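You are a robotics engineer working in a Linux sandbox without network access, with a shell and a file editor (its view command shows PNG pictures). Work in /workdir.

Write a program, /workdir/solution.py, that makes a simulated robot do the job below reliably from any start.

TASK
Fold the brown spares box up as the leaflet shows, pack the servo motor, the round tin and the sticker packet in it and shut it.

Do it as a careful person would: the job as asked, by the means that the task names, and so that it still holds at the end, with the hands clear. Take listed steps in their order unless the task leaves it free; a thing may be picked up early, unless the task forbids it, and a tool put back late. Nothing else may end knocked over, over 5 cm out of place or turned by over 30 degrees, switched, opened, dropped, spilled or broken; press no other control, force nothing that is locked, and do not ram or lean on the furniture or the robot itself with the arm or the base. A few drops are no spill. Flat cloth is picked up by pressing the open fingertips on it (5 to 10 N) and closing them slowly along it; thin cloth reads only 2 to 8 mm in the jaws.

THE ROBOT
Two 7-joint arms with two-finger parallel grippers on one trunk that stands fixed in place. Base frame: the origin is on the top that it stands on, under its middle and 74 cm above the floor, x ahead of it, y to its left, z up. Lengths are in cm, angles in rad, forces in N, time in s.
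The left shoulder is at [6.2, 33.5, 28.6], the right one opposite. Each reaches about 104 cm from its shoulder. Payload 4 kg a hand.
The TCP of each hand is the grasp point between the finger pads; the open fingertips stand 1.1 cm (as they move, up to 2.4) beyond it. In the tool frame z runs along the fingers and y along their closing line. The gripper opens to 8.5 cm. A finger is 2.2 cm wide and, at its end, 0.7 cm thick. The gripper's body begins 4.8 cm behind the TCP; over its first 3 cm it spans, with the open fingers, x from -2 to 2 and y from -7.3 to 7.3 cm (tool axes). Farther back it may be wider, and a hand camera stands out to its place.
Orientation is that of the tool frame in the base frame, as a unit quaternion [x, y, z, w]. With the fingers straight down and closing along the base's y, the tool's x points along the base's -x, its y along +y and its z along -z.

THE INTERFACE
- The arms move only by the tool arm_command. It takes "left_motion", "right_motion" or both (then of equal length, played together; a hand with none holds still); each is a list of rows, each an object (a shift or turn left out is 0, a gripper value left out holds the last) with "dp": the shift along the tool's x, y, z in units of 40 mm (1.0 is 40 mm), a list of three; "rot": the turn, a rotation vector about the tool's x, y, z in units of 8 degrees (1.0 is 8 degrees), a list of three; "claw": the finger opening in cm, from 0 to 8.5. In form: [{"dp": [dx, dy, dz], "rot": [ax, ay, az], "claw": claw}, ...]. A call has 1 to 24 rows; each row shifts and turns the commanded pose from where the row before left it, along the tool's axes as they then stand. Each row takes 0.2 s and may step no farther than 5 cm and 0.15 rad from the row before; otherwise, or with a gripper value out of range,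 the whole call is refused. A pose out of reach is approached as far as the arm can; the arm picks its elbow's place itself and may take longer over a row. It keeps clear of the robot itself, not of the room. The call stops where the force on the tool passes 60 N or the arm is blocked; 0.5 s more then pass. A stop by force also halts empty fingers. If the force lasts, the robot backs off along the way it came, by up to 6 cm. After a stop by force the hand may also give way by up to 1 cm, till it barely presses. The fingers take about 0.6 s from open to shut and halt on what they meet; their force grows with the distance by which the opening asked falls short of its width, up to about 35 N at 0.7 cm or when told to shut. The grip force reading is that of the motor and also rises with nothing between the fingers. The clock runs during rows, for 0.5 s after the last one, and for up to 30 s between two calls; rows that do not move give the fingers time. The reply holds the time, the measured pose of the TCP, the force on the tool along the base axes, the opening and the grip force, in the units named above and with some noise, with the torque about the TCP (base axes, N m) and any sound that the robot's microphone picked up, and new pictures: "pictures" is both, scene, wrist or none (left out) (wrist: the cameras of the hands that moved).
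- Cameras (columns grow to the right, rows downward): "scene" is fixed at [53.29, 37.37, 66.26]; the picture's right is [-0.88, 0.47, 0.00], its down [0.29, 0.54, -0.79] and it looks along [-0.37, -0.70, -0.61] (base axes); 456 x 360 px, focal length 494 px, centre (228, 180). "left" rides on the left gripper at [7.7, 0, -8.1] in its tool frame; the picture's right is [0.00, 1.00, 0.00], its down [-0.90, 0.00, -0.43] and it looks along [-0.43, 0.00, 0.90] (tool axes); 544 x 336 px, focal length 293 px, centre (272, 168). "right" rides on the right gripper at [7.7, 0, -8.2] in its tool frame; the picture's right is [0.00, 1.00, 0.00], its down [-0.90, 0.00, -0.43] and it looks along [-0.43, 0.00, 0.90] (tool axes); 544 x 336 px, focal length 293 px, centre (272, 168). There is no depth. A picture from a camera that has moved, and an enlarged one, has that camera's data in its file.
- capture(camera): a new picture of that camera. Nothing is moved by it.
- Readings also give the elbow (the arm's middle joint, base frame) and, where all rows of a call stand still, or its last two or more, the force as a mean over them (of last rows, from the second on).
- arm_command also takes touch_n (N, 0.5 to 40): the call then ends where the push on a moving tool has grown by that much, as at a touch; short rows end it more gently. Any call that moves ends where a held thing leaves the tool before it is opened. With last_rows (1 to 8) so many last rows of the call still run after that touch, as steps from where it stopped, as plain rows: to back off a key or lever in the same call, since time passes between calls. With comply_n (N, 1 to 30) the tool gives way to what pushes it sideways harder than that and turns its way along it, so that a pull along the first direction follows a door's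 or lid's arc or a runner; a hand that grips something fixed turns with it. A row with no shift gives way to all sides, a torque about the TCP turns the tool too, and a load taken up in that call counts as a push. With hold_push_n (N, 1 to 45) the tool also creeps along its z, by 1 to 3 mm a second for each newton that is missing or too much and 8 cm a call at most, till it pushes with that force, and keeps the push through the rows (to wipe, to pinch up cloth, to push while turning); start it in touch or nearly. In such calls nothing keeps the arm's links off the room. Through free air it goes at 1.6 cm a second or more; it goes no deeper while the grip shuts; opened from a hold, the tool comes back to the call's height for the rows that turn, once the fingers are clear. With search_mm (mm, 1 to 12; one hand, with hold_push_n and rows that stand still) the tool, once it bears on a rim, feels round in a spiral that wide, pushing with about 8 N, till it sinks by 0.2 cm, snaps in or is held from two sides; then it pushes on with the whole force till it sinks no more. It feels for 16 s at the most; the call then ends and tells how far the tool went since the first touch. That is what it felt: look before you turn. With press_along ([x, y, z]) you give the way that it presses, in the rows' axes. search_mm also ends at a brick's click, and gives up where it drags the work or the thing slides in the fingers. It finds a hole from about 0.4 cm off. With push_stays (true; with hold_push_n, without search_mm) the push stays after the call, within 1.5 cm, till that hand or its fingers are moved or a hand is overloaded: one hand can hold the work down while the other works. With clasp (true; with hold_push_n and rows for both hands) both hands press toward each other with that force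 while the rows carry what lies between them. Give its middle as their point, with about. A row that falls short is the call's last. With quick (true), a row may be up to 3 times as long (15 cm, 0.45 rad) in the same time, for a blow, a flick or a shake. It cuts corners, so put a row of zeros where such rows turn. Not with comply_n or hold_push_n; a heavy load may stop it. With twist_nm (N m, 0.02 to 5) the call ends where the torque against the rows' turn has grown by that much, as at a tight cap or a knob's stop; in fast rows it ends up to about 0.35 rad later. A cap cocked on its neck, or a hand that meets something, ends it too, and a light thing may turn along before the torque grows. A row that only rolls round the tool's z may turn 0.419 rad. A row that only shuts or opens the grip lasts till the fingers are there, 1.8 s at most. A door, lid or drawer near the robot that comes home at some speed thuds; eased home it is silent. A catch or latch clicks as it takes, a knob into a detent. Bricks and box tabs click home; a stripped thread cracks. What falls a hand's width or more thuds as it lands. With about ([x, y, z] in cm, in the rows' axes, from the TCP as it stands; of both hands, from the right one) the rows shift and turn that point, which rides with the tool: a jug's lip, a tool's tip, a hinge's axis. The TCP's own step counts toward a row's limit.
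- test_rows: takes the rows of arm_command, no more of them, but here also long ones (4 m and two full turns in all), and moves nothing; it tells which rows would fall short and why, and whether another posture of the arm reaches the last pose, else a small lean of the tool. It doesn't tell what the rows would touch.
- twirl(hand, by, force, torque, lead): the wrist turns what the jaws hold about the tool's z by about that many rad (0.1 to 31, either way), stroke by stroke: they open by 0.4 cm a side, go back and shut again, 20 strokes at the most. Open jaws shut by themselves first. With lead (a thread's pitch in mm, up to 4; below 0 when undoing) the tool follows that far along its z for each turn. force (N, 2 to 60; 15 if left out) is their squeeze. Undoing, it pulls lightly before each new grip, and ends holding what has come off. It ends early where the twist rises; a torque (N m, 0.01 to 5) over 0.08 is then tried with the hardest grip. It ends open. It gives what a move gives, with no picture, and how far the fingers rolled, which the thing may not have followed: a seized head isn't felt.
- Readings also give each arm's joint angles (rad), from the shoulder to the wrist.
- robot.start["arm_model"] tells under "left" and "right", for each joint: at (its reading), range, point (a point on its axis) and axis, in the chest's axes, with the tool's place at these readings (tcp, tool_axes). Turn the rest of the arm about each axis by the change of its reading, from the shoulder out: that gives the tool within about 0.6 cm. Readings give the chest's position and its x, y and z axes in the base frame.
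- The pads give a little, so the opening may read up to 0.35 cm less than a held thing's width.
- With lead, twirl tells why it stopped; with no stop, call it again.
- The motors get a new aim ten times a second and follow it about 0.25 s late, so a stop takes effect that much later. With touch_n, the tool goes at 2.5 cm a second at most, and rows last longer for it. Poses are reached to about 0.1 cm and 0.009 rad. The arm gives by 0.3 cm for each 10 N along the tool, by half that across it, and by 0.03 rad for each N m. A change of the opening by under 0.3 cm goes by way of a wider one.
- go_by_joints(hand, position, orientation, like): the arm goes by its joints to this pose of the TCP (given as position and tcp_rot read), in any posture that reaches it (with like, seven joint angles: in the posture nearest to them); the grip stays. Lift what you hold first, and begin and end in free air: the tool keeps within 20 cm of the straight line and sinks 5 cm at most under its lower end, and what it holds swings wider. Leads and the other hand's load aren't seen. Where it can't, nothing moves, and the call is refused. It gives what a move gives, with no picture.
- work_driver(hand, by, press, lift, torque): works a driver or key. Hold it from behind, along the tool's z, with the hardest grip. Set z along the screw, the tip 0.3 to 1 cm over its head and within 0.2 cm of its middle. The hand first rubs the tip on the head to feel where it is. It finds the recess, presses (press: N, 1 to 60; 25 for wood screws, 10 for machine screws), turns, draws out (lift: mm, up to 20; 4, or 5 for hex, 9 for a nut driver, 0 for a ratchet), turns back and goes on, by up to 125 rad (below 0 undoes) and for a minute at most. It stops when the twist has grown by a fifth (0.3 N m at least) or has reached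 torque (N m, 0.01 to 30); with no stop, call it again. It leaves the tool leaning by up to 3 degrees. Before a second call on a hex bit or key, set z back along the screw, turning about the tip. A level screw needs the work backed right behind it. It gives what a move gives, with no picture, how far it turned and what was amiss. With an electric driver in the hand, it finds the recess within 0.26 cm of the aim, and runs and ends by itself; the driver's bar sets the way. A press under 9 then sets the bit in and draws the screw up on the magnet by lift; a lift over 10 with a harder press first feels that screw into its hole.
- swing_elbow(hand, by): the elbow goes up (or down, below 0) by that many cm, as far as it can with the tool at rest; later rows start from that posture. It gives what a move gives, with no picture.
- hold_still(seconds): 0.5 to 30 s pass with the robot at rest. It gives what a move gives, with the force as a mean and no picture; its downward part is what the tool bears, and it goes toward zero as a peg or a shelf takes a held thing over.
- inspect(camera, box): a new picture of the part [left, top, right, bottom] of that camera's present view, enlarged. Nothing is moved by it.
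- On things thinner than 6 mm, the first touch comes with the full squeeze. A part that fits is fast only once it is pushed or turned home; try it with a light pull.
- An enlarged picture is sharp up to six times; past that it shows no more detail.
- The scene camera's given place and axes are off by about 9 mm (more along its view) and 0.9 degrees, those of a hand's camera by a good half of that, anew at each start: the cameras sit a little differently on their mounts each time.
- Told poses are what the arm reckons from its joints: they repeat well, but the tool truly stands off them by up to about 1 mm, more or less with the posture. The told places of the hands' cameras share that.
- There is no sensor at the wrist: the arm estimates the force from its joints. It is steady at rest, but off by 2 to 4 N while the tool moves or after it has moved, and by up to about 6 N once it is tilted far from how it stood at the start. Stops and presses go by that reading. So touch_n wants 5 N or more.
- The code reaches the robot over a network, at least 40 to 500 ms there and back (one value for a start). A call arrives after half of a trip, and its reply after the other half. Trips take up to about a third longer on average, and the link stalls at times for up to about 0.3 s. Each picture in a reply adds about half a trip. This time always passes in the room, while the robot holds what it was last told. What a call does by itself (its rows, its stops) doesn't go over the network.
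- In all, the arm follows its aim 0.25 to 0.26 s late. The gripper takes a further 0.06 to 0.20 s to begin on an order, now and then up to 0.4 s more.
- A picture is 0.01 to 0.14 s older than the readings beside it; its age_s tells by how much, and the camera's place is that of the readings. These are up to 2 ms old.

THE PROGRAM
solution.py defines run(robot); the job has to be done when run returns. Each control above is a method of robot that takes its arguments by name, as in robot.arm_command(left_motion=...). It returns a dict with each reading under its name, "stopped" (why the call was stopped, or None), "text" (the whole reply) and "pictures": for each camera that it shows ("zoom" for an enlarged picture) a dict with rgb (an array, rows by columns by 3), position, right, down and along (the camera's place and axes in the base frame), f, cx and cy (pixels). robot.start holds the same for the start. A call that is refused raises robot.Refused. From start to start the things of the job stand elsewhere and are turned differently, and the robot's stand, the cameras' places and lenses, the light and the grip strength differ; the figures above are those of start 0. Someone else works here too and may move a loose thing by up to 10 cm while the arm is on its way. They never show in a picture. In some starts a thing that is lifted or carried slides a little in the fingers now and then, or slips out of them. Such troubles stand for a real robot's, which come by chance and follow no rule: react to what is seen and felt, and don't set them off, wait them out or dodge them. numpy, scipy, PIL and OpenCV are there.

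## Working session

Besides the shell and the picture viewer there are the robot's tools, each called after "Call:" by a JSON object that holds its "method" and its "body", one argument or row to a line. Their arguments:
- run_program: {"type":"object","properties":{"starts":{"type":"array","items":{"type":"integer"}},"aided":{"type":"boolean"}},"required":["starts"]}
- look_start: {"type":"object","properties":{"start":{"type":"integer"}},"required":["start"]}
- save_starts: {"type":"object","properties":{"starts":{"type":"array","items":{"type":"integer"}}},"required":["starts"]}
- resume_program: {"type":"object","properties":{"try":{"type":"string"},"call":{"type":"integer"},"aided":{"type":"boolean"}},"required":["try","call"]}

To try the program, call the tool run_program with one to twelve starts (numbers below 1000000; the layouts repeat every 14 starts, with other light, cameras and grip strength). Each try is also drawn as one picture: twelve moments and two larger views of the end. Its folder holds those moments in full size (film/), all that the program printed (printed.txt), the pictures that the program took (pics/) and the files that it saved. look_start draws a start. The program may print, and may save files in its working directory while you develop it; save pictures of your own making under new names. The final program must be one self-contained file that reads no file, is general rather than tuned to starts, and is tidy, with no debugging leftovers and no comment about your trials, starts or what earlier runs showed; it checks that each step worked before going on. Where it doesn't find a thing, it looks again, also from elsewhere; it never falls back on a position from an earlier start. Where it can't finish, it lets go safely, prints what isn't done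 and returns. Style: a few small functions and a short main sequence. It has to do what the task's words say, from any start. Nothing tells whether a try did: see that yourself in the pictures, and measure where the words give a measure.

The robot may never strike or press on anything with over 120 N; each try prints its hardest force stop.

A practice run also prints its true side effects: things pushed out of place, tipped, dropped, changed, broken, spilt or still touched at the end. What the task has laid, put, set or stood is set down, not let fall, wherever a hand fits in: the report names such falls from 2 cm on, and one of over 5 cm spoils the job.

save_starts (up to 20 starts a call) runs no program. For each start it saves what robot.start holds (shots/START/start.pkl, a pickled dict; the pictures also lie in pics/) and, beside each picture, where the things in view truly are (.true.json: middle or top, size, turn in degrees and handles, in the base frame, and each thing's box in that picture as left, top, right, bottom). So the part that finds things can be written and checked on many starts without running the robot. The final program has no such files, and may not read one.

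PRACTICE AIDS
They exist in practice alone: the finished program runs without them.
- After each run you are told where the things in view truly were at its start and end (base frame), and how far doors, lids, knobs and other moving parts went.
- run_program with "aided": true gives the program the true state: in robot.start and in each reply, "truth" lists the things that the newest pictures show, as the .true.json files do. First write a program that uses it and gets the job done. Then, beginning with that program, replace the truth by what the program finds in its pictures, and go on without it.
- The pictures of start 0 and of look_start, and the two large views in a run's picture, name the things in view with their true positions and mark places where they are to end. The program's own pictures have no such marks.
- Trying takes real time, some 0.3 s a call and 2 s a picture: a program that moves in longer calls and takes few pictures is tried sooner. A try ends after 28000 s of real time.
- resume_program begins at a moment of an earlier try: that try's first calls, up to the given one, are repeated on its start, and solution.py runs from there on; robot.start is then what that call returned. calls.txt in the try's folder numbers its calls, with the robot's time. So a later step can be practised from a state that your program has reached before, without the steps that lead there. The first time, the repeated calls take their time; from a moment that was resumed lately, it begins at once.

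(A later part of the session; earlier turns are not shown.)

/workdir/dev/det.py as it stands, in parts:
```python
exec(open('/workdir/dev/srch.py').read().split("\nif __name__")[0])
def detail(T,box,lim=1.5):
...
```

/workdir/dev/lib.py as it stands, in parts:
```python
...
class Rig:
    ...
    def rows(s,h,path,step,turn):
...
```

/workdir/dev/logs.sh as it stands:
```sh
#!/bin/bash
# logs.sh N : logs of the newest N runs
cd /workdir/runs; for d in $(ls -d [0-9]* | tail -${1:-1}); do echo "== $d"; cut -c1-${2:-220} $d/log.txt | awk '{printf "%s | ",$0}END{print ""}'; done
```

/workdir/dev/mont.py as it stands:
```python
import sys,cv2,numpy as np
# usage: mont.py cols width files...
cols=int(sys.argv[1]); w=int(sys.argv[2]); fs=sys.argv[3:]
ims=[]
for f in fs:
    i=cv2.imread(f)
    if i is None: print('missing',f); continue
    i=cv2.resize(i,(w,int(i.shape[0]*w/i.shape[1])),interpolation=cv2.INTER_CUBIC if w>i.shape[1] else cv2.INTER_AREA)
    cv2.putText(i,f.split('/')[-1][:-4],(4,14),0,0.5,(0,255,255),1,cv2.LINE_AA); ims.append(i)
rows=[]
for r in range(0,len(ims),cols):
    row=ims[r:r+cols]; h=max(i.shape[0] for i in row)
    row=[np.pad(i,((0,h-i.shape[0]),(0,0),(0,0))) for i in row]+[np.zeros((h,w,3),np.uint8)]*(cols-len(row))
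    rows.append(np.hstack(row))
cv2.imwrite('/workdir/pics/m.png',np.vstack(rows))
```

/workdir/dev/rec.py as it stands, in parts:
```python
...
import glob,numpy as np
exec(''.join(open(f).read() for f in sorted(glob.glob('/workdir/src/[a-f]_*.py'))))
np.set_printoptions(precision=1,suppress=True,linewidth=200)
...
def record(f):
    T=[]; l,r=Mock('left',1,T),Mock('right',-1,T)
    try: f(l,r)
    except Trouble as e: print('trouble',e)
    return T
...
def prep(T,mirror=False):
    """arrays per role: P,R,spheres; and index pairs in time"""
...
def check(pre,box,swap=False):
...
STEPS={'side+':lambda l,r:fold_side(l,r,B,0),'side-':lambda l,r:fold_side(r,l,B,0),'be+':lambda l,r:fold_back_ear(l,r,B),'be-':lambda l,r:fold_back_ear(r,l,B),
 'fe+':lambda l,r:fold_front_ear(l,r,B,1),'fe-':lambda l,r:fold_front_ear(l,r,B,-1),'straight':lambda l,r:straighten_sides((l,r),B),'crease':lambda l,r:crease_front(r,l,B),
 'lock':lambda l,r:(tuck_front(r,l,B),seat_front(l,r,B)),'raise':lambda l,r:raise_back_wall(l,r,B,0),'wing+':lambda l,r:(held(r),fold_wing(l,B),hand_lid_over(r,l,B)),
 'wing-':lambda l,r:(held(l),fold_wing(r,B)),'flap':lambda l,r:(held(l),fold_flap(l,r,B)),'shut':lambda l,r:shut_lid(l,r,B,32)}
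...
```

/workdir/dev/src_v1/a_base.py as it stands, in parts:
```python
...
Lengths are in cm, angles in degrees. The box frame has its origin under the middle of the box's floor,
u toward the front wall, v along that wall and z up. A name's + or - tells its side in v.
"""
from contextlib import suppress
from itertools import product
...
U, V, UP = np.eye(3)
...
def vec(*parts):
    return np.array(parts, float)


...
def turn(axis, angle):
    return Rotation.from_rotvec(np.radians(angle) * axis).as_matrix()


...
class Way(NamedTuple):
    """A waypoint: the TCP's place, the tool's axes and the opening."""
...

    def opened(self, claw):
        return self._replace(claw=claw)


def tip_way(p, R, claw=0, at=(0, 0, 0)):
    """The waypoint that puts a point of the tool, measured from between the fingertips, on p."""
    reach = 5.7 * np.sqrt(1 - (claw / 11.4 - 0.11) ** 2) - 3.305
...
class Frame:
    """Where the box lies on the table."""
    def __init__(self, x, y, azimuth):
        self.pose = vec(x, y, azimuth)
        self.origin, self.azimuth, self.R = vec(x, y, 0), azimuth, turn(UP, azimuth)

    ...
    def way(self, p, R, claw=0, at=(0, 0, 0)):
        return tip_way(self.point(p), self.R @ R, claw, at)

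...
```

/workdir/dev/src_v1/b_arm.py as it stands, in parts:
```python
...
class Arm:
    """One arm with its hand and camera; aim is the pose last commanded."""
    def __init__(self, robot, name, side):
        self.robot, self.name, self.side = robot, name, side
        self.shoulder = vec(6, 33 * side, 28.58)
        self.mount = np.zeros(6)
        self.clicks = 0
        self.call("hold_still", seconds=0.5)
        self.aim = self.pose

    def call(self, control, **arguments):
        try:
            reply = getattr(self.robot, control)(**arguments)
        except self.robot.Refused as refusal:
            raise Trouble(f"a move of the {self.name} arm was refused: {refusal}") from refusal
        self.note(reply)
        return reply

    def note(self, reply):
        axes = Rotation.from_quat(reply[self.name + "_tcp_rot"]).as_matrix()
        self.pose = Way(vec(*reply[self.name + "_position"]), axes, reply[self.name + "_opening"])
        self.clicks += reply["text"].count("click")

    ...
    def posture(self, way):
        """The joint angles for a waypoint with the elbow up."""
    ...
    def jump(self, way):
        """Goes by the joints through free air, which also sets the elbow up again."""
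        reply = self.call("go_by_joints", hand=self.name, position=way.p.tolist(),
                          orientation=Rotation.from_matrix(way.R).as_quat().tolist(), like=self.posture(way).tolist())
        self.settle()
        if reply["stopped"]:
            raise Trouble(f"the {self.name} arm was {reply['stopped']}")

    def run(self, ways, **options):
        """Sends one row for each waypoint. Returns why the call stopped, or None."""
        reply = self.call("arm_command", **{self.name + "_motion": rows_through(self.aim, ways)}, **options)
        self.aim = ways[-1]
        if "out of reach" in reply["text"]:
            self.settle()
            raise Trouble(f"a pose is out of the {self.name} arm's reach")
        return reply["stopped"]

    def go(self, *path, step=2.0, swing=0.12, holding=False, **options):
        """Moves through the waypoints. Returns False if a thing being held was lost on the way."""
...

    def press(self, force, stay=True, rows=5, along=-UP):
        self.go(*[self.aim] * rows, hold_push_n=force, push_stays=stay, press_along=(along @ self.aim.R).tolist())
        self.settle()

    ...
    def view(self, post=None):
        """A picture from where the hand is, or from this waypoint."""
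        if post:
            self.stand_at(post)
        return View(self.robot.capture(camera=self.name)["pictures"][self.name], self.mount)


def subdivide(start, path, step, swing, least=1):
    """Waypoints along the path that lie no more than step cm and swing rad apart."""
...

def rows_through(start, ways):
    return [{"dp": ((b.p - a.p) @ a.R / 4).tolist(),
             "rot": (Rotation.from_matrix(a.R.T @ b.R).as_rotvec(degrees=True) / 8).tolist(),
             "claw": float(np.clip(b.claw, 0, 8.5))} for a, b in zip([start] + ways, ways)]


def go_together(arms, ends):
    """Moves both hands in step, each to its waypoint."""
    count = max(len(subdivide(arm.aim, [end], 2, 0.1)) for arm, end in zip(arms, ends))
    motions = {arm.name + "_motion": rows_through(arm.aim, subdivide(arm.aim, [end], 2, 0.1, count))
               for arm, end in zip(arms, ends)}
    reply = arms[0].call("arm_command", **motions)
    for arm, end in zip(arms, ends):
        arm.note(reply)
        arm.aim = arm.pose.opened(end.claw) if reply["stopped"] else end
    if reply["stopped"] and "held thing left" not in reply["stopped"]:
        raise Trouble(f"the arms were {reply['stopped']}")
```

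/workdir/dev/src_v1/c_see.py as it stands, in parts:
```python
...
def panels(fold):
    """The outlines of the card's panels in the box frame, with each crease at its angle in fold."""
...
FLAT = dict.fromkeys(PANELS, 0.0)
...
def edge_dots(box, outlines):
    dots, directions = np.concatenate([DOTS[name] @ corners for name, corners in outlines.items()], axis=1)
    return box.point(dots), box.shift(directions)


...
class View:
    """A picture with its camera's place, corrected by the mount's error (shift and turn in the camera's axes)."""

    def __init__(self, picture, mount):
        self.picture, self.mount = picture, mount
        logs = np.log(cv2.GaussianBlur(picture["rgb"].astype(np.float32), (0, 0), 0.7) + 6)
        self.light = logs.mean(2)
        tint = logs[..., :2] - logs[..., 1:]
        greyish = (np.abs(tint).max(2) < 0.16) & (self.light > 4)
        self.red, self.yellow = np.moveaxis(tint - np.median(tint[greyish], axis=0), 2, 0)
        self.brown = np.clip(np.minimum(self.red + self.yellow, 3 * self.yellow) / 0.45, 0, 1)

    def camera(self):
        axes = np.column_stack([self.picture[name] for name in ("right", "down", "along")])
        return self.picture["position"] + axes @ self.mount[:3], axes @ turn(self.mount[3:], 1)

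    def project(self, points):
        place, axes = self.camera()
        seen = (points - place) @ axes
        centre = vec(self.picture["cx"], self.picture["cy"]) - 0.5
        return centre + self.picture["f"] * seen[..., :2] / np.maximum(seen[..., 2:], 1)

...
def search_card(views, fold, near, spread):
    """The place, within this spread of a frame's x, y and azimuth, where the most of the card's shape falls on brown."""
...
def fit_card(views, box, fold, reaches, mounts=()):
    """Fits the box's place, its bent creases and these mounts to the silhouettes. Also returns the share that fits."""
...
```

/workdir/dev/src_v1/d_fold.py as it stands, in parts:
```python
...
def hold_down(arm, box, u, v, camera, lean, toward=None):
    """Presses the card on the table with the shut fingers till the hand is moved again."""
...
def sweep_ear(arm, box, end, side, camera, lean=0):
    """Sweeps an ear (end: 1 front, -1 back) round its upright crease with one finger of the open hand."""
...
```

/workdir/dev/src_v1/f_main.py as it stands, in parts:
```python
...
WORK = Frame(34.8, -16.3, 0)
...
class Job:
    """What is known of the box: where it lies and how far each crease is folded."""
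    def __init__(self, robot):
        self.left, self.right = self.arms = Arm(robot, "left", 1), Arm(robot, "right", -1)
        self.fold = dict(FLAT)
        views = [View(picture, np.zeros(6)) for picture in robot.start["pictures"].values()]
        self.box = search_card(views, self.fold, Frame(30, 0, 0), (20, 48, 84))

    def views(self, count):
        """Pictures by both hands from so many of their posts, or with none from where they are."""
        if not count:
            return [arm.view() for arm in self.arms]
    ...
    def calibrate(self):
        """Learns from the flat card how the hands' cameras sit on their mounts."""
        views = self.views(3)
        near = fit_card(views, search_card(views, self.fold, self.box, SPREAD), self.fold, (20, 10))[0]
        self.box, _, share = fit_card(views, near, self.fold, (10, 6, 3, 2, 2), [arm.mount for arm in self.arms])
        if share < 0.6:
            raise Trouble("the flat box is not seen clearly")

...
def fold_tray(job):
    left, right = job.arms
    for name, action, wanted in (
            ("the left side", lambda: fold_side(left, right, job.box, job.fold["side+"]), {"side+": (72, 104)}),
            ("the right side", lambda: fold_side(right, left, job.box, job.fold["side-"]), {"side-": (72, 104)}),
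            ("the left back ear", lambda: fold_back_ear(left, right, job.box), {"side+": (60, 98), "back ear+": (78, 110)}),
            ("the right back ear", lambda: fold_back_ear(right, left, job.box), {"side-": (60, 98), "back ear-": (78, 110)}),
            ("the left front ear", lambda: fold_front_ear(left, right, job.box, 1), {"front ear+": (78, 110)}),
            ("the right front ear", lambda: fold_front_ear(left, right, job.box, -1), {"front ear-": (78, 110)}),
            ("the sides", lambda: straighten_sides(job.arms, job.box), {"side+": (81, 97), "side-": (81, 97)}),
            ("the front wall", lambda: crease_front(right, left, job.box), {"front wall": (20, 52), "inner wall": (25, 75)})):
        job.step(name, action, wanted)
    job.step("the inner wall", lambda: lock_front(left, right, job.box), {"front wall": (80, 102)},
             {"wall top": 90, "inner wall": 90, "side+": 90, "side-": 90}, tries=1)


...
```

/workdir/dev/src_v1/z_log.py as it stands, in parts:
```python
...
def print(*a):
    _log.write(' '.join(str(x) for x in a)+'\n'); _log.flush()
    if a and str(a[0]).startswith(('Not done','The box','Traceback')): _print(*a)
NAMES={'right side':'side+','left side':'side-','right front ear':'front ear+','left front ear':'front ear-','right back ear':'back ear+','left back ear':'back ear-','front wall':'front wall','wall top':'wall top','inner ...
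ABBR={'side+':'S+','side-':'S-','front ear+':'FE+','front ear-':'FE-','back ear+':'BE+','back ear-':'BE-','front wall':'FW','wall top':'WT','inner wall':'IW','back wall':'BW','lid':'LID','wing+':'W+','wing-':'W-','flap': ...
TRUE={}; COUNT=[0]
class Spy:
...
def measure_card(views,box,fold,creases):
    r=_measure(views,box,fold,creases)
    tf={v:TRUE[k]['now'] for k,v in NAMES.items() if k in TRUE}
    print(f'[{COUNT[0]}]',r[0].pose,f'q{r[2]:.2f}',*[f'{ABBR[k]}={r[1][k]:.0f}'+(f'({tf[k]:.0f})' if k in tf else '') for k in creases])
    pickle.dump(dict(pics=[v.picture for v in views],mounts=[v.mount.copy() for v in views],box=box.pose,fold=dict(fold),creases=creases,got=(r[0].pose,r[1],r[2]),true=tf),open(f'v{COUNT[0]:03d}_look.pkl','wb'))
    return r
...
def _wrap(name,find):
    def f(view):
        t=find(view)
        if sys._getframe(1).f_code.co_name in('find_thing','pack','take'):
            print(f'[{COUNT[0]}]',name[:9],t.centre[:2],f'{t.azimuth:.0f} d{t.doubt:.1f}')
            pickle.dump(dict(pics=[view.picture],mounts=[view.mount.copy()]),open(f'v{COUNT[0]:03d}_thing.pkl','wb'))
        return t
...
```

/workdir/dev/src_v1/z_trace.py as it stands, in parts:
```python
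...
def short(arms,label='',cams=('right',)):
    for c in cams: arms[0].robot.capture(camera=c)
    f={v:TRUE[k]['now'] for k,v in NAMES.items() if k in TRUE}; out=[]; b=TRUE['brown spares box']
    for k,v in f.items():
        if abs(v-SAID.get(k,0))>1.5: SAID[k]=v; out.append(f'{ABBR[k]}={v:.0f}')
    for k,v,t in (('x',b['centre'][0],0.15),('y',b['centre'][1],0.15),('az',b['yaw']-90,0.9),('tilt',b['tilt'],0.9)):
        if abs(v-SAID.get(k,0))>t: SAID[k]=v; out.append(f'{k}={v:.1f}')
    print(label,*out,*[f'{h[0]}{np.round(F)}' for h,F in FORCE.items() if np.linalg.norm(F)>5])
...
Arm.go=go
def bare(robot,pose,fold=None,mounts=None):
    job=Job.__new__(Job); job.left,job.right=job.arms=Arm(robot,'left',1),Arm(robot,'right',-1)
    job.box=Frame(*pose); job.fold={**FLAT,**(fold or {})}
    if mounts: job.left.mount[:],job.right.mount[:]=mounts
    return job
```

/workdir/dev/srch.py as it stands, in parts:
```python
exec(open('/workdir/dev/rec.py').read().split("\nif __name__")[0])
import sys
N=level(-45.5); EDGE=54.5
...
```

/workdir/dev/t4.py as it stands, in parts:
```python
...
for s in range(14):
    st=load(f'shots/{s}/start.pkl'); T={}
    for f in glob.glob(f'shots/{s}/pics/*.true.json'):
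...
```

```bash
cd /workdir; cat > dev/s2.py <<'E'
exec(open('/workdir/dev/srch.py').read().split("\nif __name__")[0])
out=[]
fold=dict(FLAT); fold.update({'side+':88,'side-':88,'back ear+':92})
walls=np.vstack([edge_dots(B,{n:panels(fold)[n]})[0] for n in('side+','front ear+','back ear+','side-')])
for u,v,cam,lean,tw in product((1,3,5,7),(2,3.5,5),(45,90,135),(10,20,30),(45,70,90,110)):
    T=record(lambda l,r:(hold_down(l,B,u,v,cam,lean,tw),sweep_ear(r,B,-1,-1,-50,16)))
    p=prep(T); C,r=p[0][1][2][-1],p[0][1][3]
    wall=(np.linalg.norm(C[:,None]-walls,axis=2)-r[:,None]).min()
    a=check(p,WORK); b=check(p,Frame(38.5,-27.5,-30))
    out.append((min(a['arms'],b['arms'],b['Lfar'],b['Lleaf'],wall+1),(u,v,cam,lean,tw),round(a['arms'],1),round(b['arms'],1),round(b['Lfar'],1),round(b['Lleaf'],1),round(wall,1),round(b['Rnear'],1)))
for o in sorted(out)[::-1][:10]: print([float(x) if not isinstance(x,tuple) else x for x in o])
print(check(prep(record(STEPS['be-'])),WORK)['arms'])
E
python3 dev/s2.py
```

```text
[1.6091001945587, (7, 5, 90, 20, 110), 2.2, 2.2, 5.0, 6.2, 0.6, -0.9]
[1.606611335392384, (5, 5, 90, 20, 110), 1.7, 1.7, 6.8, 5.4, 0.6, -0.9]
[1.5382370366384035, (7, 5, 90, 20, 90), 2.5, 2.5, 2.2, 6.5, 0.5, -0.9]
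[1.5360213149386075, (5, 5, 90, 20, 90), 2.0, 2.0, 4.1, 5.6, 0.5, -0.9]
[1.5165622436113564, (7, 3.5, 90, 30, 110), 1.9, 1.9, 8.3, 4.6, 0.5, -0.9]
[1.5137927612371982, (5, 3.5, 90, 30, 110), 1.7, 1.7, 10.1, 3.9, 0.5, -0.9]
[1.460406142986053, (3, 5, 90, 20, 90), 1.5, 1.5, 5.9, 4.1, 0.5, -0.9]
[1.4598366411401904, (3, 5, 90, 20, 70), 1.5, 1.5, 2.7, 4.6, 0.6, -0.9]
[1.3696032782931686, (3, 3.5, 90, 30, 90), 1.4, 1.4, 7.6, 3.6, 0.4, -0.9]
[1.3663092409080866, (5, 3.5, 90, 30, 90), 2.0, 2.0, 5.7, 4.2, 0.4, -0.9]
3.767049802882548
```

```bash
cd /workdir; python3 - <<'E'
import re
def sub(path,pairs):
    s=open(path).read()
    for a,b in pairs:
        assert s.count(a)==1,(path,a,s.count(a))
        s=s.replace(a,b)
    open(path,'w').write(s)
sub('src/a_base.py',[('''    def opened(self, claw):
        return self._replace(claw=claw)
''','''    def opened(self, claw):
        return self._replace(claw=claw)

    def mirrored(self, flip):
        return Way(self.p * flip, self.R * np.outer(flip, flip), self.claw)
'''),('''A name's + or - tells its side in v.
''','''A name's + or - tells its side in v.
The near arm, on whose side the box lies, works at -y; if that is the left arm, all poses are mirrored.
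''')])
sub('src/b_arm.py',[
('''        self.shoulder = vec(6, 33 * side, 28.58)
''','''        self.shoulder = vec(6, 33 * side, 28.58)
        self.flip = vec(1, side if name == "left" else -side, 1)
'''),
('''reply[self.name + "_opening"])
''','''reply[self.name + "_opening"]).mirrored(self.flip)
'''),
('''        reply = self.call("go_by_joints", hand=self.name, position=way.p.tolist(),
                          orientation=Rotation.from_matrix(way.R).as_quat().tolist(), like=self.posture(way).tolist())
''','''        p, R, _ = way.mirrored(self.flip)
        reply = self.call("go_by_joints", hand=self.name, position=p.tolist(),
                          orientation=Rotation.from_matrix(R).as_quat().tolist(), like=self.posture(way).tolist())
'''),
('''    def run(self, ways, **options):''','''    def rows(self, ways):
        ways = [way.mirrored(self.flip) for way in (self.aim, *ways)]
        return [{"dp": ((b.p - a.p) @ a.R / 4).tolist(),
                 "rot": (Rotation.from_matrix(a.R.T @ b.R).as_rotvec(degrees=True) / 8).tolist(),
                 "claw": float(np.clip(b.claw, 0, 8.5))} for a, b in zip(ways, ways[1:])]

    def run(self, ways, **options):'''),
('rows_through(self.aim, ways)}','self.rows(ways)}'),
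('''    def press(self, force, stay=True, rows=5, along=-UP):
        self.go(*[self.aim] * rows, hold_push_n=force, push_stays=stay, press_along=(along @ self.aim.R).tolist())
''','''    def press(self, force, stay=True, rows=5):
        down = -UP @ self.aim.R * self.flip
        self.go(*[self.aim] * rows, hold_push_n=force, push_stays=stay, press_along=down.tolist())
'''),
('["pictures"][self.name], self.mount)','["pictures"][self.name], self.mount, self.flip)'),
('''def rows_through(start, ways):
    return [{"dp": ((b.p - a.p) @ a.R / 4).tolist(),
             "rot": (Rotation.from_matrix(a.R.T @ b.R).as_rotvec(degrees=True) / 8).tolist(),
             "claw": float(np.clip(b.claw, 0, 8.5))} for a, b in zip([start] + ways, ways)]


''',''),
('''    motions = {arm.name + "_motion": rows_through(arm.aim, subdivide(arm.aim, [end], 2, 0.1, count))
               for arm, end in zip(arms, ends)}
''','''    motions = {arm.name + "_motion": arm.rows(subdivide(arm.aim, [end], 2, 0.1, count)) for arm, end in zip(arms, ends)}
''')])
sub('src/c_see.py',[('''    def __init__(self, picture, mount):
        self.picture, self.mount = picture, mount
''','''    def __init__(self, picture, mount, flip=1):
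        self.picture, self.mount = picture, mount
        self.place = vec(*picture["position"]) * flip
        self.axes = (vec(*(picture[name] for name in ("right", "down", "along"))) * flip).T
'''),('''    def camera(self):
        axes = np.column_stack([self.picture[name] for name in ("right", "down", "along")])
        return self.picture["position"] + axes @ self.mount[:3], axes @ turn(self.mount[3:], 1)

    def project(self, points):
        place, axes = self.camera()
        seen = (points - place) @ axes
''','''    def project(self, points):
        seen = ((points - self.place) @ self.axes - self.mount[:3]) @ turn(self.mount[3:], 1)
''')])
for f in ('d_fold','f_main'):
    s=open(f'src/{f}.py').read()
    s=re.sub(r'\bleft\b','far',s); s=re.sub(r'\bright\b','near',s); open(f'src/{f}.py','w').write(s)
sub('src/f_main.py',[('''        self.far, self.near = self.arms = Arm(robot, "far", 1), Arm(robot, "near", -1)
        self.fold = dict(FLAT)
        views = [View(picture, np.zeros(6)) for picture in robot.start["pictures"].values()]
        self.box = search_card(views, self.fold, Frame(30, 0, 0), (20, 48, 84))
''','''        views = [View(picture, np.zeros(6)) for picture in robot.start["pictures"].values()]
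        x, y, azimuth = search_card(views, FLAT, Frame(30, 0, 0), (20, 48, 84)).pose
        side = 1 if y < 0 else -1
        self.far, self.near = self.arms = Arm(robot, "left", side), Arm(robot, "right", -side)
        self.box, self.fold = Frame(x, side * y, side * azimuth), dict(FLAT)
'''.replace('Arm(robot, "left", side), Arm(robot, "right", -side)','(Arm(robot, "left", side), Arm(robot, "right", -side))[::side]'))])
E
grep -n "near" src/f_main.py src/c_see.py | head -40
python3 - <<'E'
s=open('/workdir/src/z_log.py').read()
s=s.replace("pics=[v.picture for v in views],","pics=[v.picture for v in views],flip=FLIP[0],").replace("dict(pics=[view.picture],","dict(pics=[view.picture],flip=FLIP[0],")
s=s.replace("TRUE={}; COUNT=[0]","""TRUE={}; COUNT=[0]; FLIP=[1]
_ai=Arm.__init__
def _init(s,*a): _ai(s,*a); FLIP[0]=s.flip[1]
Arm.__init__=_init
def truefold():
    return {(v if FLIP[0]>0 else v.translate(str.maketrans('+-','-+'))):TRUE[k]['now'] for k,v in NAMES.items() if k in TRUE}""")
s=s.replace("tf={v:TRUE[k]['now'] for k,v in NAMES.items() if k in TRUE}","tf=truefold()")
open('/workdir/src/z_log.py','w').write(s)
s=open('/workdir/src/z_trace.py').read()
s=s.replace("f={v:TRUE[k]['now'] for k,v in NAMES.items() if k in TRUE}","f=truefold()").replace("('y',b['centre'][1],0.15),('az',b['yaw']-90,0.9)","('y',FLIP[0]*b['centre'][1],0.15),('az',FLIP[0]*(b['yaw']-90),0.9)")
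s=s.replace("job.left,job.right=job.arms=Arm(robot,'left',1),Arm(robot,'right',-1)","job.far,job.near=job.arms=(Arm(robot,'left',side),Arm(robot,'right',-side))[::side]").replace("mounts=None):","mounts=None,side=1):").replace("job.left.mount[:],job.right.mount[:]","job.far.mount[:],job.near.mount[:]")
open('/workdir/src/z_trace.py','w').write(s)
E
cat > src/z_x.py <<'E'
def _run(robot):
    job=Job(robot); print(job.box.pose)
    _v=Job.views
    def views(job,n):
        V=_v(job,n); job.V=V; return V
    Job.views=views
    job.calibrate()
    T={k:v for k,v in TRUE.items() if 'box' not in k or k=='brown spares box'}
    pickle.dump(dict(pics=[v.picture for v in job.V],flip=FLIP[0],mounts=[v.mount.copy() for v in job.V],box=job.box.pose,start=robot.start['pictures'],true=T),open('survey.pkl','wb'))
    print(T.get('leaflet'))
E
dev/mk.sh src/[a-f]_*.py src/z_log.py src/z_trace.py src/z_x.py
```

```text
src/f_main.py:20:        self.far, self.near = self.arms = (Arm(robot, "left", side), Arm(robot, "right", -side))[::side]
src/f_main.py:33:        """Finds the box, near its last place or farther off, in one of the guessed shapes, and measures these creases."""
src/f_main.py:38:                near = search_card(views, fold, self.box, SPREAD) if moved else self.box
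src/f_main.py:39:                fits.append(measure_card(views, near, fold, creases))
src/f_main.py:51:        near = fit_card(views, search_card(views, self.fold, self.box, SPREAD), self.fold, (20, 10))[0]
src/f_main.py:52:        self.box, _, share = fit_card(views, near, self.fold, (10, 6, 3, 2, 2), [arm.mount for arm in self.arms])
src/f_main.py:101:    far, near = job.arms
src/f_main.py:103:            ("the far side", lambda: fold_side(far, near, job.box, job.fold["side+"]), {"side+": (72, 104)}),
src/f_main.py:104:            ("the near side", lambda: fold_side(near, far, job.box, job.fold["side-"]), {"side-": (72, 104)}),
src/f_main.py:105:            ("the far back ear", lambda: fold_back_ear(far, near, job.box), {"side+": (60, 98), "back ear+": (78, 110)}),
src/f_main.py:106:            ("the near back ear", lambda: fold_back_ear(near, far, job.box), {"side-": (60, 98), "back ear-": (78, 110)}),
src/f_main.py:107:            ("the far front ear", lambda: fold_front_ear(far, near, job.box, 1), {"front ear+": (78, 110)}),
src/f_main.py:108:            ("the near front ear", lambda: fold_front_ear(far, near, job.box, -1), {"front ear-": (78, 110)}),
src/f_main.py:110:            ("the front wall", lambda: crease_front(near, far, job.box), {"front wall": (20, 52), "inner wall": (25, 75)})):
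src/f_main.py:112:    job.step("the inner wall", lambda: lock_front(far, near, job.box), {"front wall": (80, 102)},
src/f_main.py:118:    (far, near), box = job.arms, job.box
src/f_main.py:119:    raise_back_wall(far, near, box, job.fold["back wall"])
src/f_main.py:122:    for arm, holder, wing in ((far, near, "wing+"), (near, far, "wing-")):
src/f_main.py:126:            hand_lid_over(near, far, box)
src/f_main.py:127:    fold_flap(far, near, job.box)
src/f_main.py:137:        pack(job.near, name, job.box, job.fold)
src/f_main.py:142:    job.step("the lid", lambda: shut_lid(job.far, job.near, job.box, job.fold["back wall"]),
src/c_see.py:110:def search_card(views, fold, near, spread):
src/c_see.py:112:    xs, ys, azimuths = (np.arange(middle - half, middle + half, step) for middle, half, step in zip(near.pose, spread, (1.5, 1.5, 6)))
src/c_see.py:126:    """Pairs the dots of the card's silhouette with the nearest ends of the brown within reach pixels."""
src/c_see.py:182:    """Fits the card near where it is expected and measures these creases afresh."""
```

Call:
{"method": "run_program", "body": {
  "starts": [8,22,36,50],
  "aided": true
}}

```text
start 8: the program ran to its end; ended at 66 s after 24 calls; force stops 0; side effects: none; picture: runs/060_start8/film.png
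truly, at the start (base frame, cm): brown spares box middle [19.9, 16.3, 0.1], turned 140.0 degrees; servo motor middle [20.5, 42.2, 1.0], turned 19.0 degrees; brown spares box inside top [19.8, 16.2, 0.2], turned 140.0 degrees; round tin middle [42.2, 27.6, 1.0], turned 11.0 degrees; sticker packet middle [34.4, 35.1, 0.9], turned 19.0 degrees; leaflet middle [34.3, -7.0, 13.8], turned -139.0 degrees; brown spares box left side middle [28.1, 9.4, 0.1], turned to -0.0 degrees (shut 90.0, open 0.0); brown spares box left back ear middle [21.6, 1.7, 0.1], turned to 0.0 degrees (shut 90.0, open 0.0); brown spares box left front ear middle [34.6, 17.1, 0.1], turned to -0.0 degrees (shut 90.0, open 0.0); brown spares box left lid wing middle [14.3, -5.5, 0.1], turned to 0.0 degrees (shut 90.0, open 0.0); brown spares box back wall middle [13.4, 8.6, 0.1], turned to -0.0 degrees (shut 90.0, open 0.0); brown spares box front wall middle [26.4, 24.0, 0.1], turned to -0.0 degrees (shut 90.0, open 0.0); brown spares box wall top middle [28.3, 26.2, 0.1], turned to -0.0 degrees (shut 90.0, open 0.0); brown spares box inner wall middle [30.1, 28.4, 0.1], turned to -0.0 degrees (shut 90.0, open 0.0); brown spares box lid middle [7.1, 1.1, 0.1], turned to 0.0 degrees (shut 90.0, open 0.0); brown spares box right front ear middle [18.2, 31.0, 0.1], turned to -0.0 degrees (shut 90.0, open 0.0)
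truly, at the end (base frame, cm): brown spares box middle [19.9, 16.3, 0.1], turned 140.0 degrees; servo motor middle [20.5, 42.2, 1.0], turned 19.0 degrees; brown spares box inside top [19.8, 16.2, 0.2], turned 140.0 degrees; round tin middle [42.2, 27.6, 1.0], turned 11.0 degrees; sticker packet middle [34.4, 35.1, 0.9], turned 19.0 degrees; leaflet middle [34.3, -7.0, 13.8], turned -139.0 degrees; brown spares box inner wall middle [30.1, 28.4, 0.1], turned to -0.0 degrees (shut 90.0, open 0.0); brown spares box wall top middle [28.3, 26.2, 0.1], turned to -0.0 degrees (shut 90.0, open 0.0); brown spares box left back ear middle [21.6, 1.7, 0.1], turned to 0.0 degrees (shut 90.0, open 0.0); brown spares box front wall middle [26.4, 24.0, 0.1], turned to -0.0 degrees (shut 90.0, open 0.0); brown spares box left side middle [28.1, 9.4, 0.1], turned to -0.0 degrees (shut 90.0, open 0.0); brown spares box right front ear middle [18.2, 31.0, 0.1], turned to -0.0 degrees (shut 90.0, open 0.0); brown spares box left lid wing middle [14.3, -5.5, 0.1], turned to 0.0 degrees (shut 90.0, open 0.0); brown spares box left front ear middle [34.6, 17.1, 0.1], turned to -0.0 degrees (shut 90.0, open 0.0); brown spares box back wall middle [13.4, 8.6, 0.1], turned to -0.0 degrees (shut 90.0, open 0.0); brown spares box right side middle [11.7, 23.2, 0.1], turned to -0.0 degrees (shut 90.0, open 0.0)
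truly, parts that move: brown spares box left side turns from 90 (shut) to 0 (open) degrees: -0 at the start, -0 to -0 on the way, -0 at the end; brown spares box left back ear turns from 90 (shut) to 0 (open) degrees: 0 at the start, 0 to 0 on the way, 0 at the end; brown spares box left front ear turns from 90 (shut) to 0 (open) degrees: -0 at the start, -0 to -0 on the way, -0 at the end; brown spares box left lid wing turns from 90 (shut) to 0 (open) degrees: 0 at the start, 0 to 0 on the way, 0 at the end; brown spares box back wall turns from 90 (shut) to 0 (open) degrees: -0 at the start, -0 to -0 on the way, -0 at the end; brown spares box front wall turns from 90 (shut) to 0 (open) degrees: -0 at the start, -0 to -0 on the way, -0 at the end; brown spares box wall top turns from 90 (shut) to 0 (open) degrees: -0 at the start, -0 to -0 on the way, -0 at the end; brown spares box inner wall turns from 90 (shut) to 0 (open) degrees: -0 at the start, -0 to -0 on the way, -0 at the end

start 22: the program ran to its end; ended at 65 s after 24 calls; force stops 0; side effects: none; picture: runs/060_start22/film.png
truly, at the start (base frame, cm): brown spares box middle [19.9, 16.3, 0.1], turned 140.0 degrees; servo motor middle [20.5, 42.2, 1.0], turned 19.0 degrees; brown spares box inside top [19.8, 16.2, 0.2], turned 140.0 degrees; round tin middle [42.2, 27.6, 1.0], turned 11.0 degrees; sticker packet middle [34.4, 35.1, 0.9], turned 19.0 degrees; leaflet middle [34.3, -7.0, 13.8], turned -139.0 degrees; brown spares box left side middle [28.1, 9.4, 0.1], turned to -0.0 degrees (shut 90.0, open 0.0); brown spares box left front ear middle [34.6, 17.1, 0.1], turned to -0.0 degrees (shut 90.0, open 0.0); brown spares box left back ear middle [21.6, 1.7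, 0.1], turned to 0.0 degrees (shut 90.0, open 0.0); brown spares box front wall middle [26.4, 24.0, 0.1], turned to -0.0 degrees (shut 90.0, open 0.0); brown spares box wall top middle [28.3, 26.2, 0.1], turned to -0.0 degrees (shut 90.0, open 0.0); brown spares box inner wall middle [30.1, 28.4, 0.1], turned to -0.0 degrees (shut 90.0, open 0.0); brown spares box back wall middle [13.4, 8.6, 0.1], turned to -0.0 degrees (shut 90.0, open 0.0); brown spares box left lid wing middle [14.3, -5.5, 0.1], turned to 0.0 degrees (shut 90.0, open 0.0); brown spares box lid middle [7.1, 1.1, 0.1], turned to 0.0 degrees (shut 90.0, open 0.0); brown spares box right side middle [11.7, 23.2, 0.1], turned to -0.0 degrees (shut 90.0, open 0.0)
truly, at the end (base frame, cm): brown spares box middle [19.9, 16.3, 0.1], turned 140.0 degrees; servo motor middle [20.5, 42.2, 1.0], turned 19.0 degrees; brown spares box inside top [19.8, 16.2, 0.2], turned 140.0 degrees; round tin middle [42.2, 27.6, 1.0], turned 11.0 degrees; sticker packet middle [34.4, 35.1, 0.9], turned 19.0 degrees; leaflet middle [34.3, -7.0, 13.8], turned -139.0 degrees; brown spares box inner wall middle [30.1, 28.4, 0.1], turned to -0.0 degrees (shut 90.0, open 0.0); brown spares box wall top middle [28.3, 26.2, 0.1], turned to -0.0 degrees (shut 90.0, open 0.0); brown spares box left back ear middle [21.6, 1.7, 0.1], turned to 0.0 degrees (shut 90.0, open 0.0); brown spares box front wall middle [26.4, 24.0, 0.1], turned to -0.0 degrees (shut 90.0, open 0.0); brown spares box left side middle [28.1, 9.4, 0.1], turned to -0.0 degrees (shut 90.0, open 0.0); brown spares box right front ear middle [18.2, 31.0, 0.1], turned to -0.0 degrees (shut 90.0, open 0.0); brown spares box left lid wing middle [14.3, -5.5, 0.1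], turned to 0.0 degrees (shut 90.0, open 0.0); brown spares box left front ear middle [34.6, 17.1, 0.1], turned to -0.0 degrees (shut 90.0, open 0.0); brown spares box back wall middle [13.4, 8.6, 0.1], turned to -0.0 degrees (shut 90.0, open 0.0); brown spares box right side middle [11.7, 23.2, 0.1], turned to -0.0 degrees (shut 90.0, open 0.0)
truly, parts that move: brown spares box left side turns from 90 (shut) to 0 (open) degrees: -0 at the start, -0 to -0 on the way, -0 at the end; brown spares box left front ear turns from 90 (shut) to 0 (open) degrees: -0 at the start, -0 to -0 on the way, -0 at the end; brown spares box left back ear turns from 90 (shut) to 0 (open) degrees: 0 at the start, 0 to 0 on the way, 0 at the end; brown spares box front wall turns from 90 (shut) to 0 (open) degrees: -0 at the start, -0 to -0 on the way, -0 at the end; brown spares box wall top turns from 90 (shut) to 0 (open) degrees: -0 at the start, -0 to -0 on the way, -0 at the end; brown spares box inner wall turns from 90 (shut) to 0 (open) degrees: -0 at the start, -0 to -0 on the way, -0 at the end; brown spares box back wall turns from 90 (shut) to 0 (open) degrees: -0 at the start, -0 to -0 on the way, -0 at the end; brown spares box left lid wing turns from 90 (shut) to 0 (open) degrees: 0 at the start, 0 to 0 on the way, 0 at the end
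Traceback (most recent call last):
  File "solution.py", line 1128, in run
    try: _run(Spy(robot))
         ~~~~^^^^^^^^^^^^
  File "solution.py", line 1166, in _run
    job.calibrate()
    ~~~~~~~~~~~~~^^
  File "solution.py", line 1110, in calibrate
    try: _cal(job)
         ~~~~^^^^^
  File "solution.py", line 964, in calibrate
    raise Trouble("the flat box is not seen clearly")
<run_path>.Trouble: the flat box is not seen clearly

start 36: the program ran to its end; ended at 70 s after 24 calls; force stops 0; side effects: none; picture: runs/060_start36/film.png
truly, at the start (base frame, cm): brown spares box middle [19.9, 16.3, 0.1], turned 140.0 degrees; brown spares box inside top [19.8, 16.2, 0.2], turned 140.0 degrees; round tin middle [42.2, 27.6, 1.0], turned 11.0 degrees; sticker packet middle [34.4, 35.1, 0.9], turned 19.0 degrees; leaflet middle [34.3, -7.0, 13.8], turned -139.0 degrees; brown spares box left side middle [28.1, 9.4, 0.1], turned to -0.0 degrees (shut 90.0, open 0.0); brown spares box left front ear middle [34.6, 17.1, 0.1], turned to -0.0 degrees (shut 90.0, open 0.0); brown spares box left back ear middle [21.6, 1.7, 0.1], turned to 0.0 degrees (shut 90.0, open 0.0); brown spares box front wall middle [26.4, 24.0, 0.1], turned to -0.0 degrees (shut 90.0, open 0.0); brown spares box left lid wing middle [14.3, -5.5, 0.1], turned to 0.0 degrees (shut 90.0, open 0.0); brown spares box back wall middle [13.4, 8.6, 0.1], turned to -0.0 degrees (shut 90.0, open 0.0); brown spares box wall top middle [28.3, 26.2, 0.1], turned to -0.0 degrees (shut 90.0, open 0.0); brown spares box inner wall middle [30.1, 28.4, 0.1], turned to -0.0 degrees (shut 90.0, open 0.0); brown spares box lid middle [7.1, 1.1, 0.1], turned to 0.0 degrees (shut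 90.0, open 0.0)
truly, at the end (base frame, cm): brown spares box middle [19.9, 16.3, 0.1], turned 140.0 degrees; servo motor middle [20.5, 42.2, 1.0], turned 19.0 degrees; brown spares box inside top [19.8, 16.2, 0.2], turned 140.0 degrees; round tin middle [42.2, 27.6, 1.0], turned 11.0 degrees; sticker packet middle [34.4, 35.1, 0.9], turned 19.0 degrees; leaflet middle [34.3, -7.0, 13.8], turned -139.0 degrees; brown spares box inner wall middle [30.1, 28.4, 0.1], turned to -0.0 degrees (shut 90.0, open 0.0); brown spares box wall top middle [28.3, 26.2, 0.1], turned to -0.0 degrees (shut 90.0, open 0.0); brown spares box left back ear middle [21.6, 1.7, 0.1], turned to 0.0 degrees (shut 90.0, open 0.0); brown spares box front wall middle [26.4, 24.0, 0.1], turned to -0.0 degrees (shut 90.0, open 0.0); brown spares box left side middle [28.1, 9.4, 0.1], turned to -0.0 degrees (shut 90.0, open 0.0); brown spares box right front ear middle [18.2, 31.0, 0.1], turned to -0.0 degrees (shut 90.0, open 0.0); brown spares box left lid wing middle [14.3, -5.5, 0.1], turned to 0.0 degrees (shut 90.0, open 0.0); brown spares box left front ear middle [34.6, 17.1, 0.1], turned to -0.0 degrees (shut 90.0, open 0.0); brown spares box back wall middle [13.4, 8.6, 0.1], turned to -0.0 degrees (shut 90.0, open 0.0); brown spares box right side middle [11.7, 23.2, 0.1], turned to -0.0 degrees (shut 90.0, open 0.0)
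truly, parts that move: brown spares box left side turns from 90 (shut) to 0 (open) degrees: -0 at the start, -0 to -0 on the way, -0 at the end; brown spares box left front ear turns from 90 (shut) to 0 (open) degrees: -0 at the start, -0 to -0 on the way, -0 at the end; brown spares box left back ear turns from 90 (shut) to 0 (open) degrees: 0 at the start, 0 to 0 on the way, 0 at the end; brown spares box front wall turns from 90 (shut) to 0 (open) degrees: -0 at the start, -0 to -0 on the way, -0 at the end; brown spares box left lid wing turns from 90 (shut) to 0 (open) degrees: 0 at the start, 0 to 0 on the way, 0 at the end; brown spares box back wall turns from 90 (shut) to 0 (open) degrees: -0 at the start, -0 to -0 on the way, -0 at the end; brown spares box wall top turns from 90 (shut) to 0 (open) degrees: -0 at the start, -0 to -0 on the way, -0 at the end; brown spares box inner wall turns from 90 (shut) to 0 (open) degrees: -0 at the start, -0 to -0 on the way, -0 at the end

start 50: the program ran to its end; ended at 64 s after 24 calls; force stops 0; side effects: none; picture: runs/060_start50/film.png
truly, at the start (base frame, cm): brown spares box middle [19.9, 16.3, 0.1], turned 140.0 degrees; brown spares box inside top [19.8, 16.2, 0.2], turned 140.0 degrees; round tin middle [42.2, 27.6, 1.0], turned 11.0 degrees; sticker packet middle [34.4, 35.1, 0.9], turned 19.0 degrees; leaflet middle [34.3, -7.0, 13.8], turned -139.0 degrees; brown spares box left side middle [28.1, 9.4, 0.1], turned to -0.0 degrees (shut 90.0, open 0.0); brown spares box left front ear middle [34.6, 17.1, 0.1], turned to -0.0 degrees (shut 90.0, open 0.0); brown spares box left back ear middle [21.6, 1.7, 0.1], turned to 0.0 degrees (shut 90.0, open 0.0); brown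 spares box inner wall middle [30.1, 28.4, 0.1], turned to -0.0 degrees (shut 90.0, open 0.0); brown spares box front wall middle [26.4, 24.0, 0.1], turned to -0.0 degrees (shut 90.0, open 0.0); brown spares box wall top middle [28.3, 26.2, 0.1], turned to -0.0 degrees (shut 90.0, open 0.0); brown spares box back wall middle [13.4, 8.6, 0.1], turned to -0.0 degrees (shut 90.0, open 0.0); brown spares box left lid wing middle [14.3, -5.5, 0.1], turned to 0.0 degrees (shut 90.0, open 0.0); brown spares box right front ear middle [18.2, 31.0, 0.1], turned to -0.0 degrees (shut 90.0, open 0.0); brown spares box lid middle [7.1, 1.1, 0.1], turned to 0.0 degrees (shut 90.0, open 0.0); brown spares box right side middle [11.7, 23.2, 0.1], turned to -0.0 degrees (shut 90.0, open 0.0)
truly, at the end (base frame, cm): brown spares box middle [19.9, 16.3, 0.1], turned 140.0 degrees; servo motor middle [20.5, 42.2, 1.0], turned 19.0 degrees; brown spares box inside top [19.8, 16.2, 0.2], turned 140.0 degrees; round tin middle [42.2, 27.6, 1.0], turned 11.0 degrees; sticker packet middle [34.4, 35.1, 0.9], turned 19.0 degrees; leaflet middle [34.3, -7.0, 13.8], turned -139.0 degrees; brown spares box inner wall middle [30.1, 28.4, 0.1], turned to -0.0 degrees (shut 90.0, open 0.0); brown spares box wall top middle [28.3, 26.2, 0.1], turned to -0.0 degrees (shut 90.0, open 0.0); brown spares box left back ear middle [21.6, 1.7, 0.1], turned to 0.0 degrees (shut 90.0, open 0.0); brown spares box front wall middle [26.4, 24.0, 0.1], turned to -0.0 degrees (shut 90.0, open 0.0); brown spares box left side middle [28.1, 9.4, 0.1], turned to -0.0 degrees (shut 90.0, open 0.0); brown spares box right front ear middle [18.2, 31.0, 0.1], turned to -0.0 degrees (shut 90.0, open 0.0); brown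 spares box left lid wing middle [14.3, -5.5, 0.1], turned to 0.0 degrees (shut 90.0, open 0.0); brown spares box left front ear middle [34.6, 17.1, 0.1], turned to -0.0 degrees (shut 90.0, open 0.0); brown spares box back wall middle [13.4, 8.6, 0.1], turned to -0.0 degrees (shut 90.0, open 0.0); brown spares box right side middle [11.7, 23.2, 0.1], turned to -0.0 degrees (shut 90.0, open 0.0)
truly, parts that move: brown spares box left side turns from 90 (shut) to 0 (open) degrees: -0 at the start, -0 to -0 on the way, -0 at the end; brown spares box left front ear turns from 90 (shut) to 0 (open) degrees: -0 at the start, -0 to -0 on the way, -0 at the end; brown spares box left back ear turns from 90 (shut) to 0 (open) degrees: 0 at the start, 0 to 0 on the way, 0 at the end; brown spares box inner wall turns from 90 (shut) to 0 (open) degrees: -0 at the start, -0 to -0 on the way, -0 at the end; brown spares box front wall turns from 90 (shut) to 0 (open) degrees: -0 at the start, -0 to -0 on the way, -0 at the end; brown spares box wall top turns from 90 (shut) to 0 (open) degrees: -0 at the start, -0 to -0 on the way, -0 at the end; brown spares box back wall turns from 90 (shut) to 0 (open) degrees: -0 at the start, -0 to -0 on the way, -0 at the end; brown spares box left lid wing turns from 90 (shut) to 0 (open) degrees: 0 at the start, 0 to 0 on the way, 0 at the end
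```

```bash
cd /workdir; dev/logs.sh 4 300; d=$(ls -d runs/*_start8 | tail -1); ls $d/pics | grep png | tr '\n' ' '; python3 dev/mont.py 3 520 $(ls $d/pics/*.png | tail -6)
```

```text
== 060_start22
[22.  -7.5 84. ] | [24] cal [18.6 -2.2 99.8] [-0.1  0.   0.   0.  -0.   0. ] [ 0.1 -0.1  0.1  0.1  0.1  0. ] | Traceback (most recent call last): |   File "solution.py", line 1128, in run |     try: _run(Spy(robot)) |          ~~~~^^^^^^^^^^^^ |   File "solution.py", line 1166, in _run |     job.calibrate() |     ~~~~~~~~~~~~~^^ |   File "solution.py", line 1110, in calibrate |     try: _cal(job) |          ~~~~^^^^^ |   File "solution.py", line 964, in calibrate |     raise Trouble("the flat box is not seen clearly") | <run_path>.Trouble: the flat box is not seen clearly |  | 
== 060_start36
[ 20.5 -16.5 -54. ] | [24] cal [ 20.  -16.4 -49.6] [-0.2  0.1 -0.8 -0.2 -0.5 -0. ] [ 0.1  0.3  0.2  0.4 -0.4 -0.1] | {'name': 'leaflet', 'centre': [34.3, -7.0, 13.8], 'size': [42.0, 17.4, 27.5], 'yaw': -139.0, 'tilt': 0, 'foot_top_z': [0.0, 27.5]} | 
== 060_start50
[ 19. -18. -48.] | [24] cal [ 20.1 -16.3 -50.1] [-0.1  0.2  0.7  0.  -0.4 -0.4] [ 0.1 -0.3 -0.6  0.4  0.2 -0.3] | {'name': 'leaflet', 'centre': [34.3, -7.0, 13.8], 'size': [42.0, 17.4, 27.5], 'yaw': -139.0, 'tilt': 0, 'foot_top_z': [0.0, 27.5]} | 
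== 060_start8
[ 17.5 -18.  -48. ] | [24] cal [ 19.9 -16.4 -49.6] [ 0.5  0.1 -0.6 -0.   0.2  0.2] [-0.2 -0.2 -0.5  0.3 -0.2  0.2] | {'name': 'leaflet', 'centre': [34.3, -7.0, 13.8], 'size': [42.0, 17.4, 27.5], 'yaw': -139.0, 'tilt': 0, 'foot_top_z': [0.0, 27.5]} | 
000_left.png 000_right.png 000_scene.png 012_right.png 016_right.png 020_right.png 024_left.png 028_left.png 032_left.png 
```

View /workdir/pics/m.png

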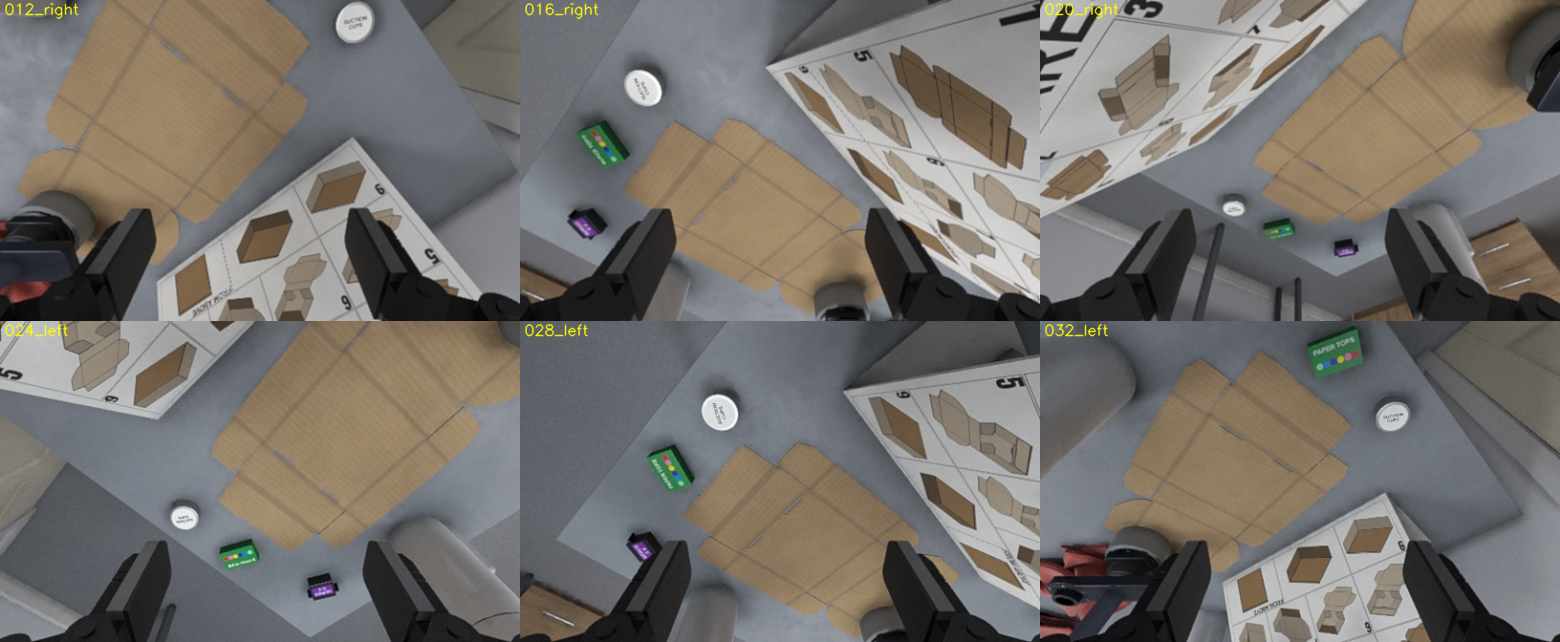

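```bash
cd /workdir; cat > dev/data.py <<'E'
import glob,json,re,pickle,time,os,numpy as np
from PIL import Image
exec(''.join(open(f).read() for f in sorted(glob.glob('/workdir/src/[a-f]_*.py'))))
np.set_printoptions(precision=1,suppress=True,linewidth=200)
BOX={0:(29.2,-21.8,13),1:(25.2,-27.7,20),2:(30.6,-19,12),3:(34.7,-20.5,1),4:(28.8,-22.8,8),5:(26.9,-21.1,-8),6:(26.9,-28.7,4),7:(29,-25.6,27),8:(19.9,16.3,50),9:(25.9,-15.9,16),10:(26.1,-20.7,16),11:(28.2,-26.9,17),12:(29.9,-25.9,-30),13:(30.7,-26.9,19)}
def load(p):
    j=json.load(open(p.replace('.png','.json'))); j={k:(np.array(v) if isinstance(v,list) else v) for k,v in j.items()}; j['rgb']=np.array(Image.open(p).convert('RGB')); return j
def starts():
    out={}
    for d in sorted(glob.glob('/workdir/shots/*')):
        out[int(os.path.basename(d))]=list(pickle.load(open(d+'/start.pkl','rb'))['pictures'].values())
    return out
def surveys():
    out={}
    for d in sorted(glob.glob('/workdir/runs/0[4-9]*')):
        s=int(d.split('start')[1]); f=[p for p in sorted(glob.glob(d+'/pics/0[0-3]*.png')) if '000_' not in p][:6]
        if len(f)==6 and [os.path.basename(p)[:3] for p in f]==['012','016','020','024','028','032']: out[s]=f
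    return out
def survey_views(s,files,cal=True):
    flip=vec(1,-1 if s%14==8 else 1,1); m={'left':np.zeros(6),'right':np.zeros(6)}
    V=[View(load(p),m['left' if 'left' in p else 'right'],flip) for p in files]
    b=Frame(*(vec(*BOX[s%14])*vec(1,flip[1],flip[1])))
    if cal: b=fit_card(V,b,dict(FLAT),(10,6,3,2,2),list(m.values()))[0]
    return V,b
E
python3 - <<'E'
exec(open('/workdir/dev/data.py').read())
print(list(surveys()))
E
```

```text
[19, 20, 23, 26, 28, 29, 17, 18, 21, 24, 25, 27, 42, 22, 36, 50, 8]
```

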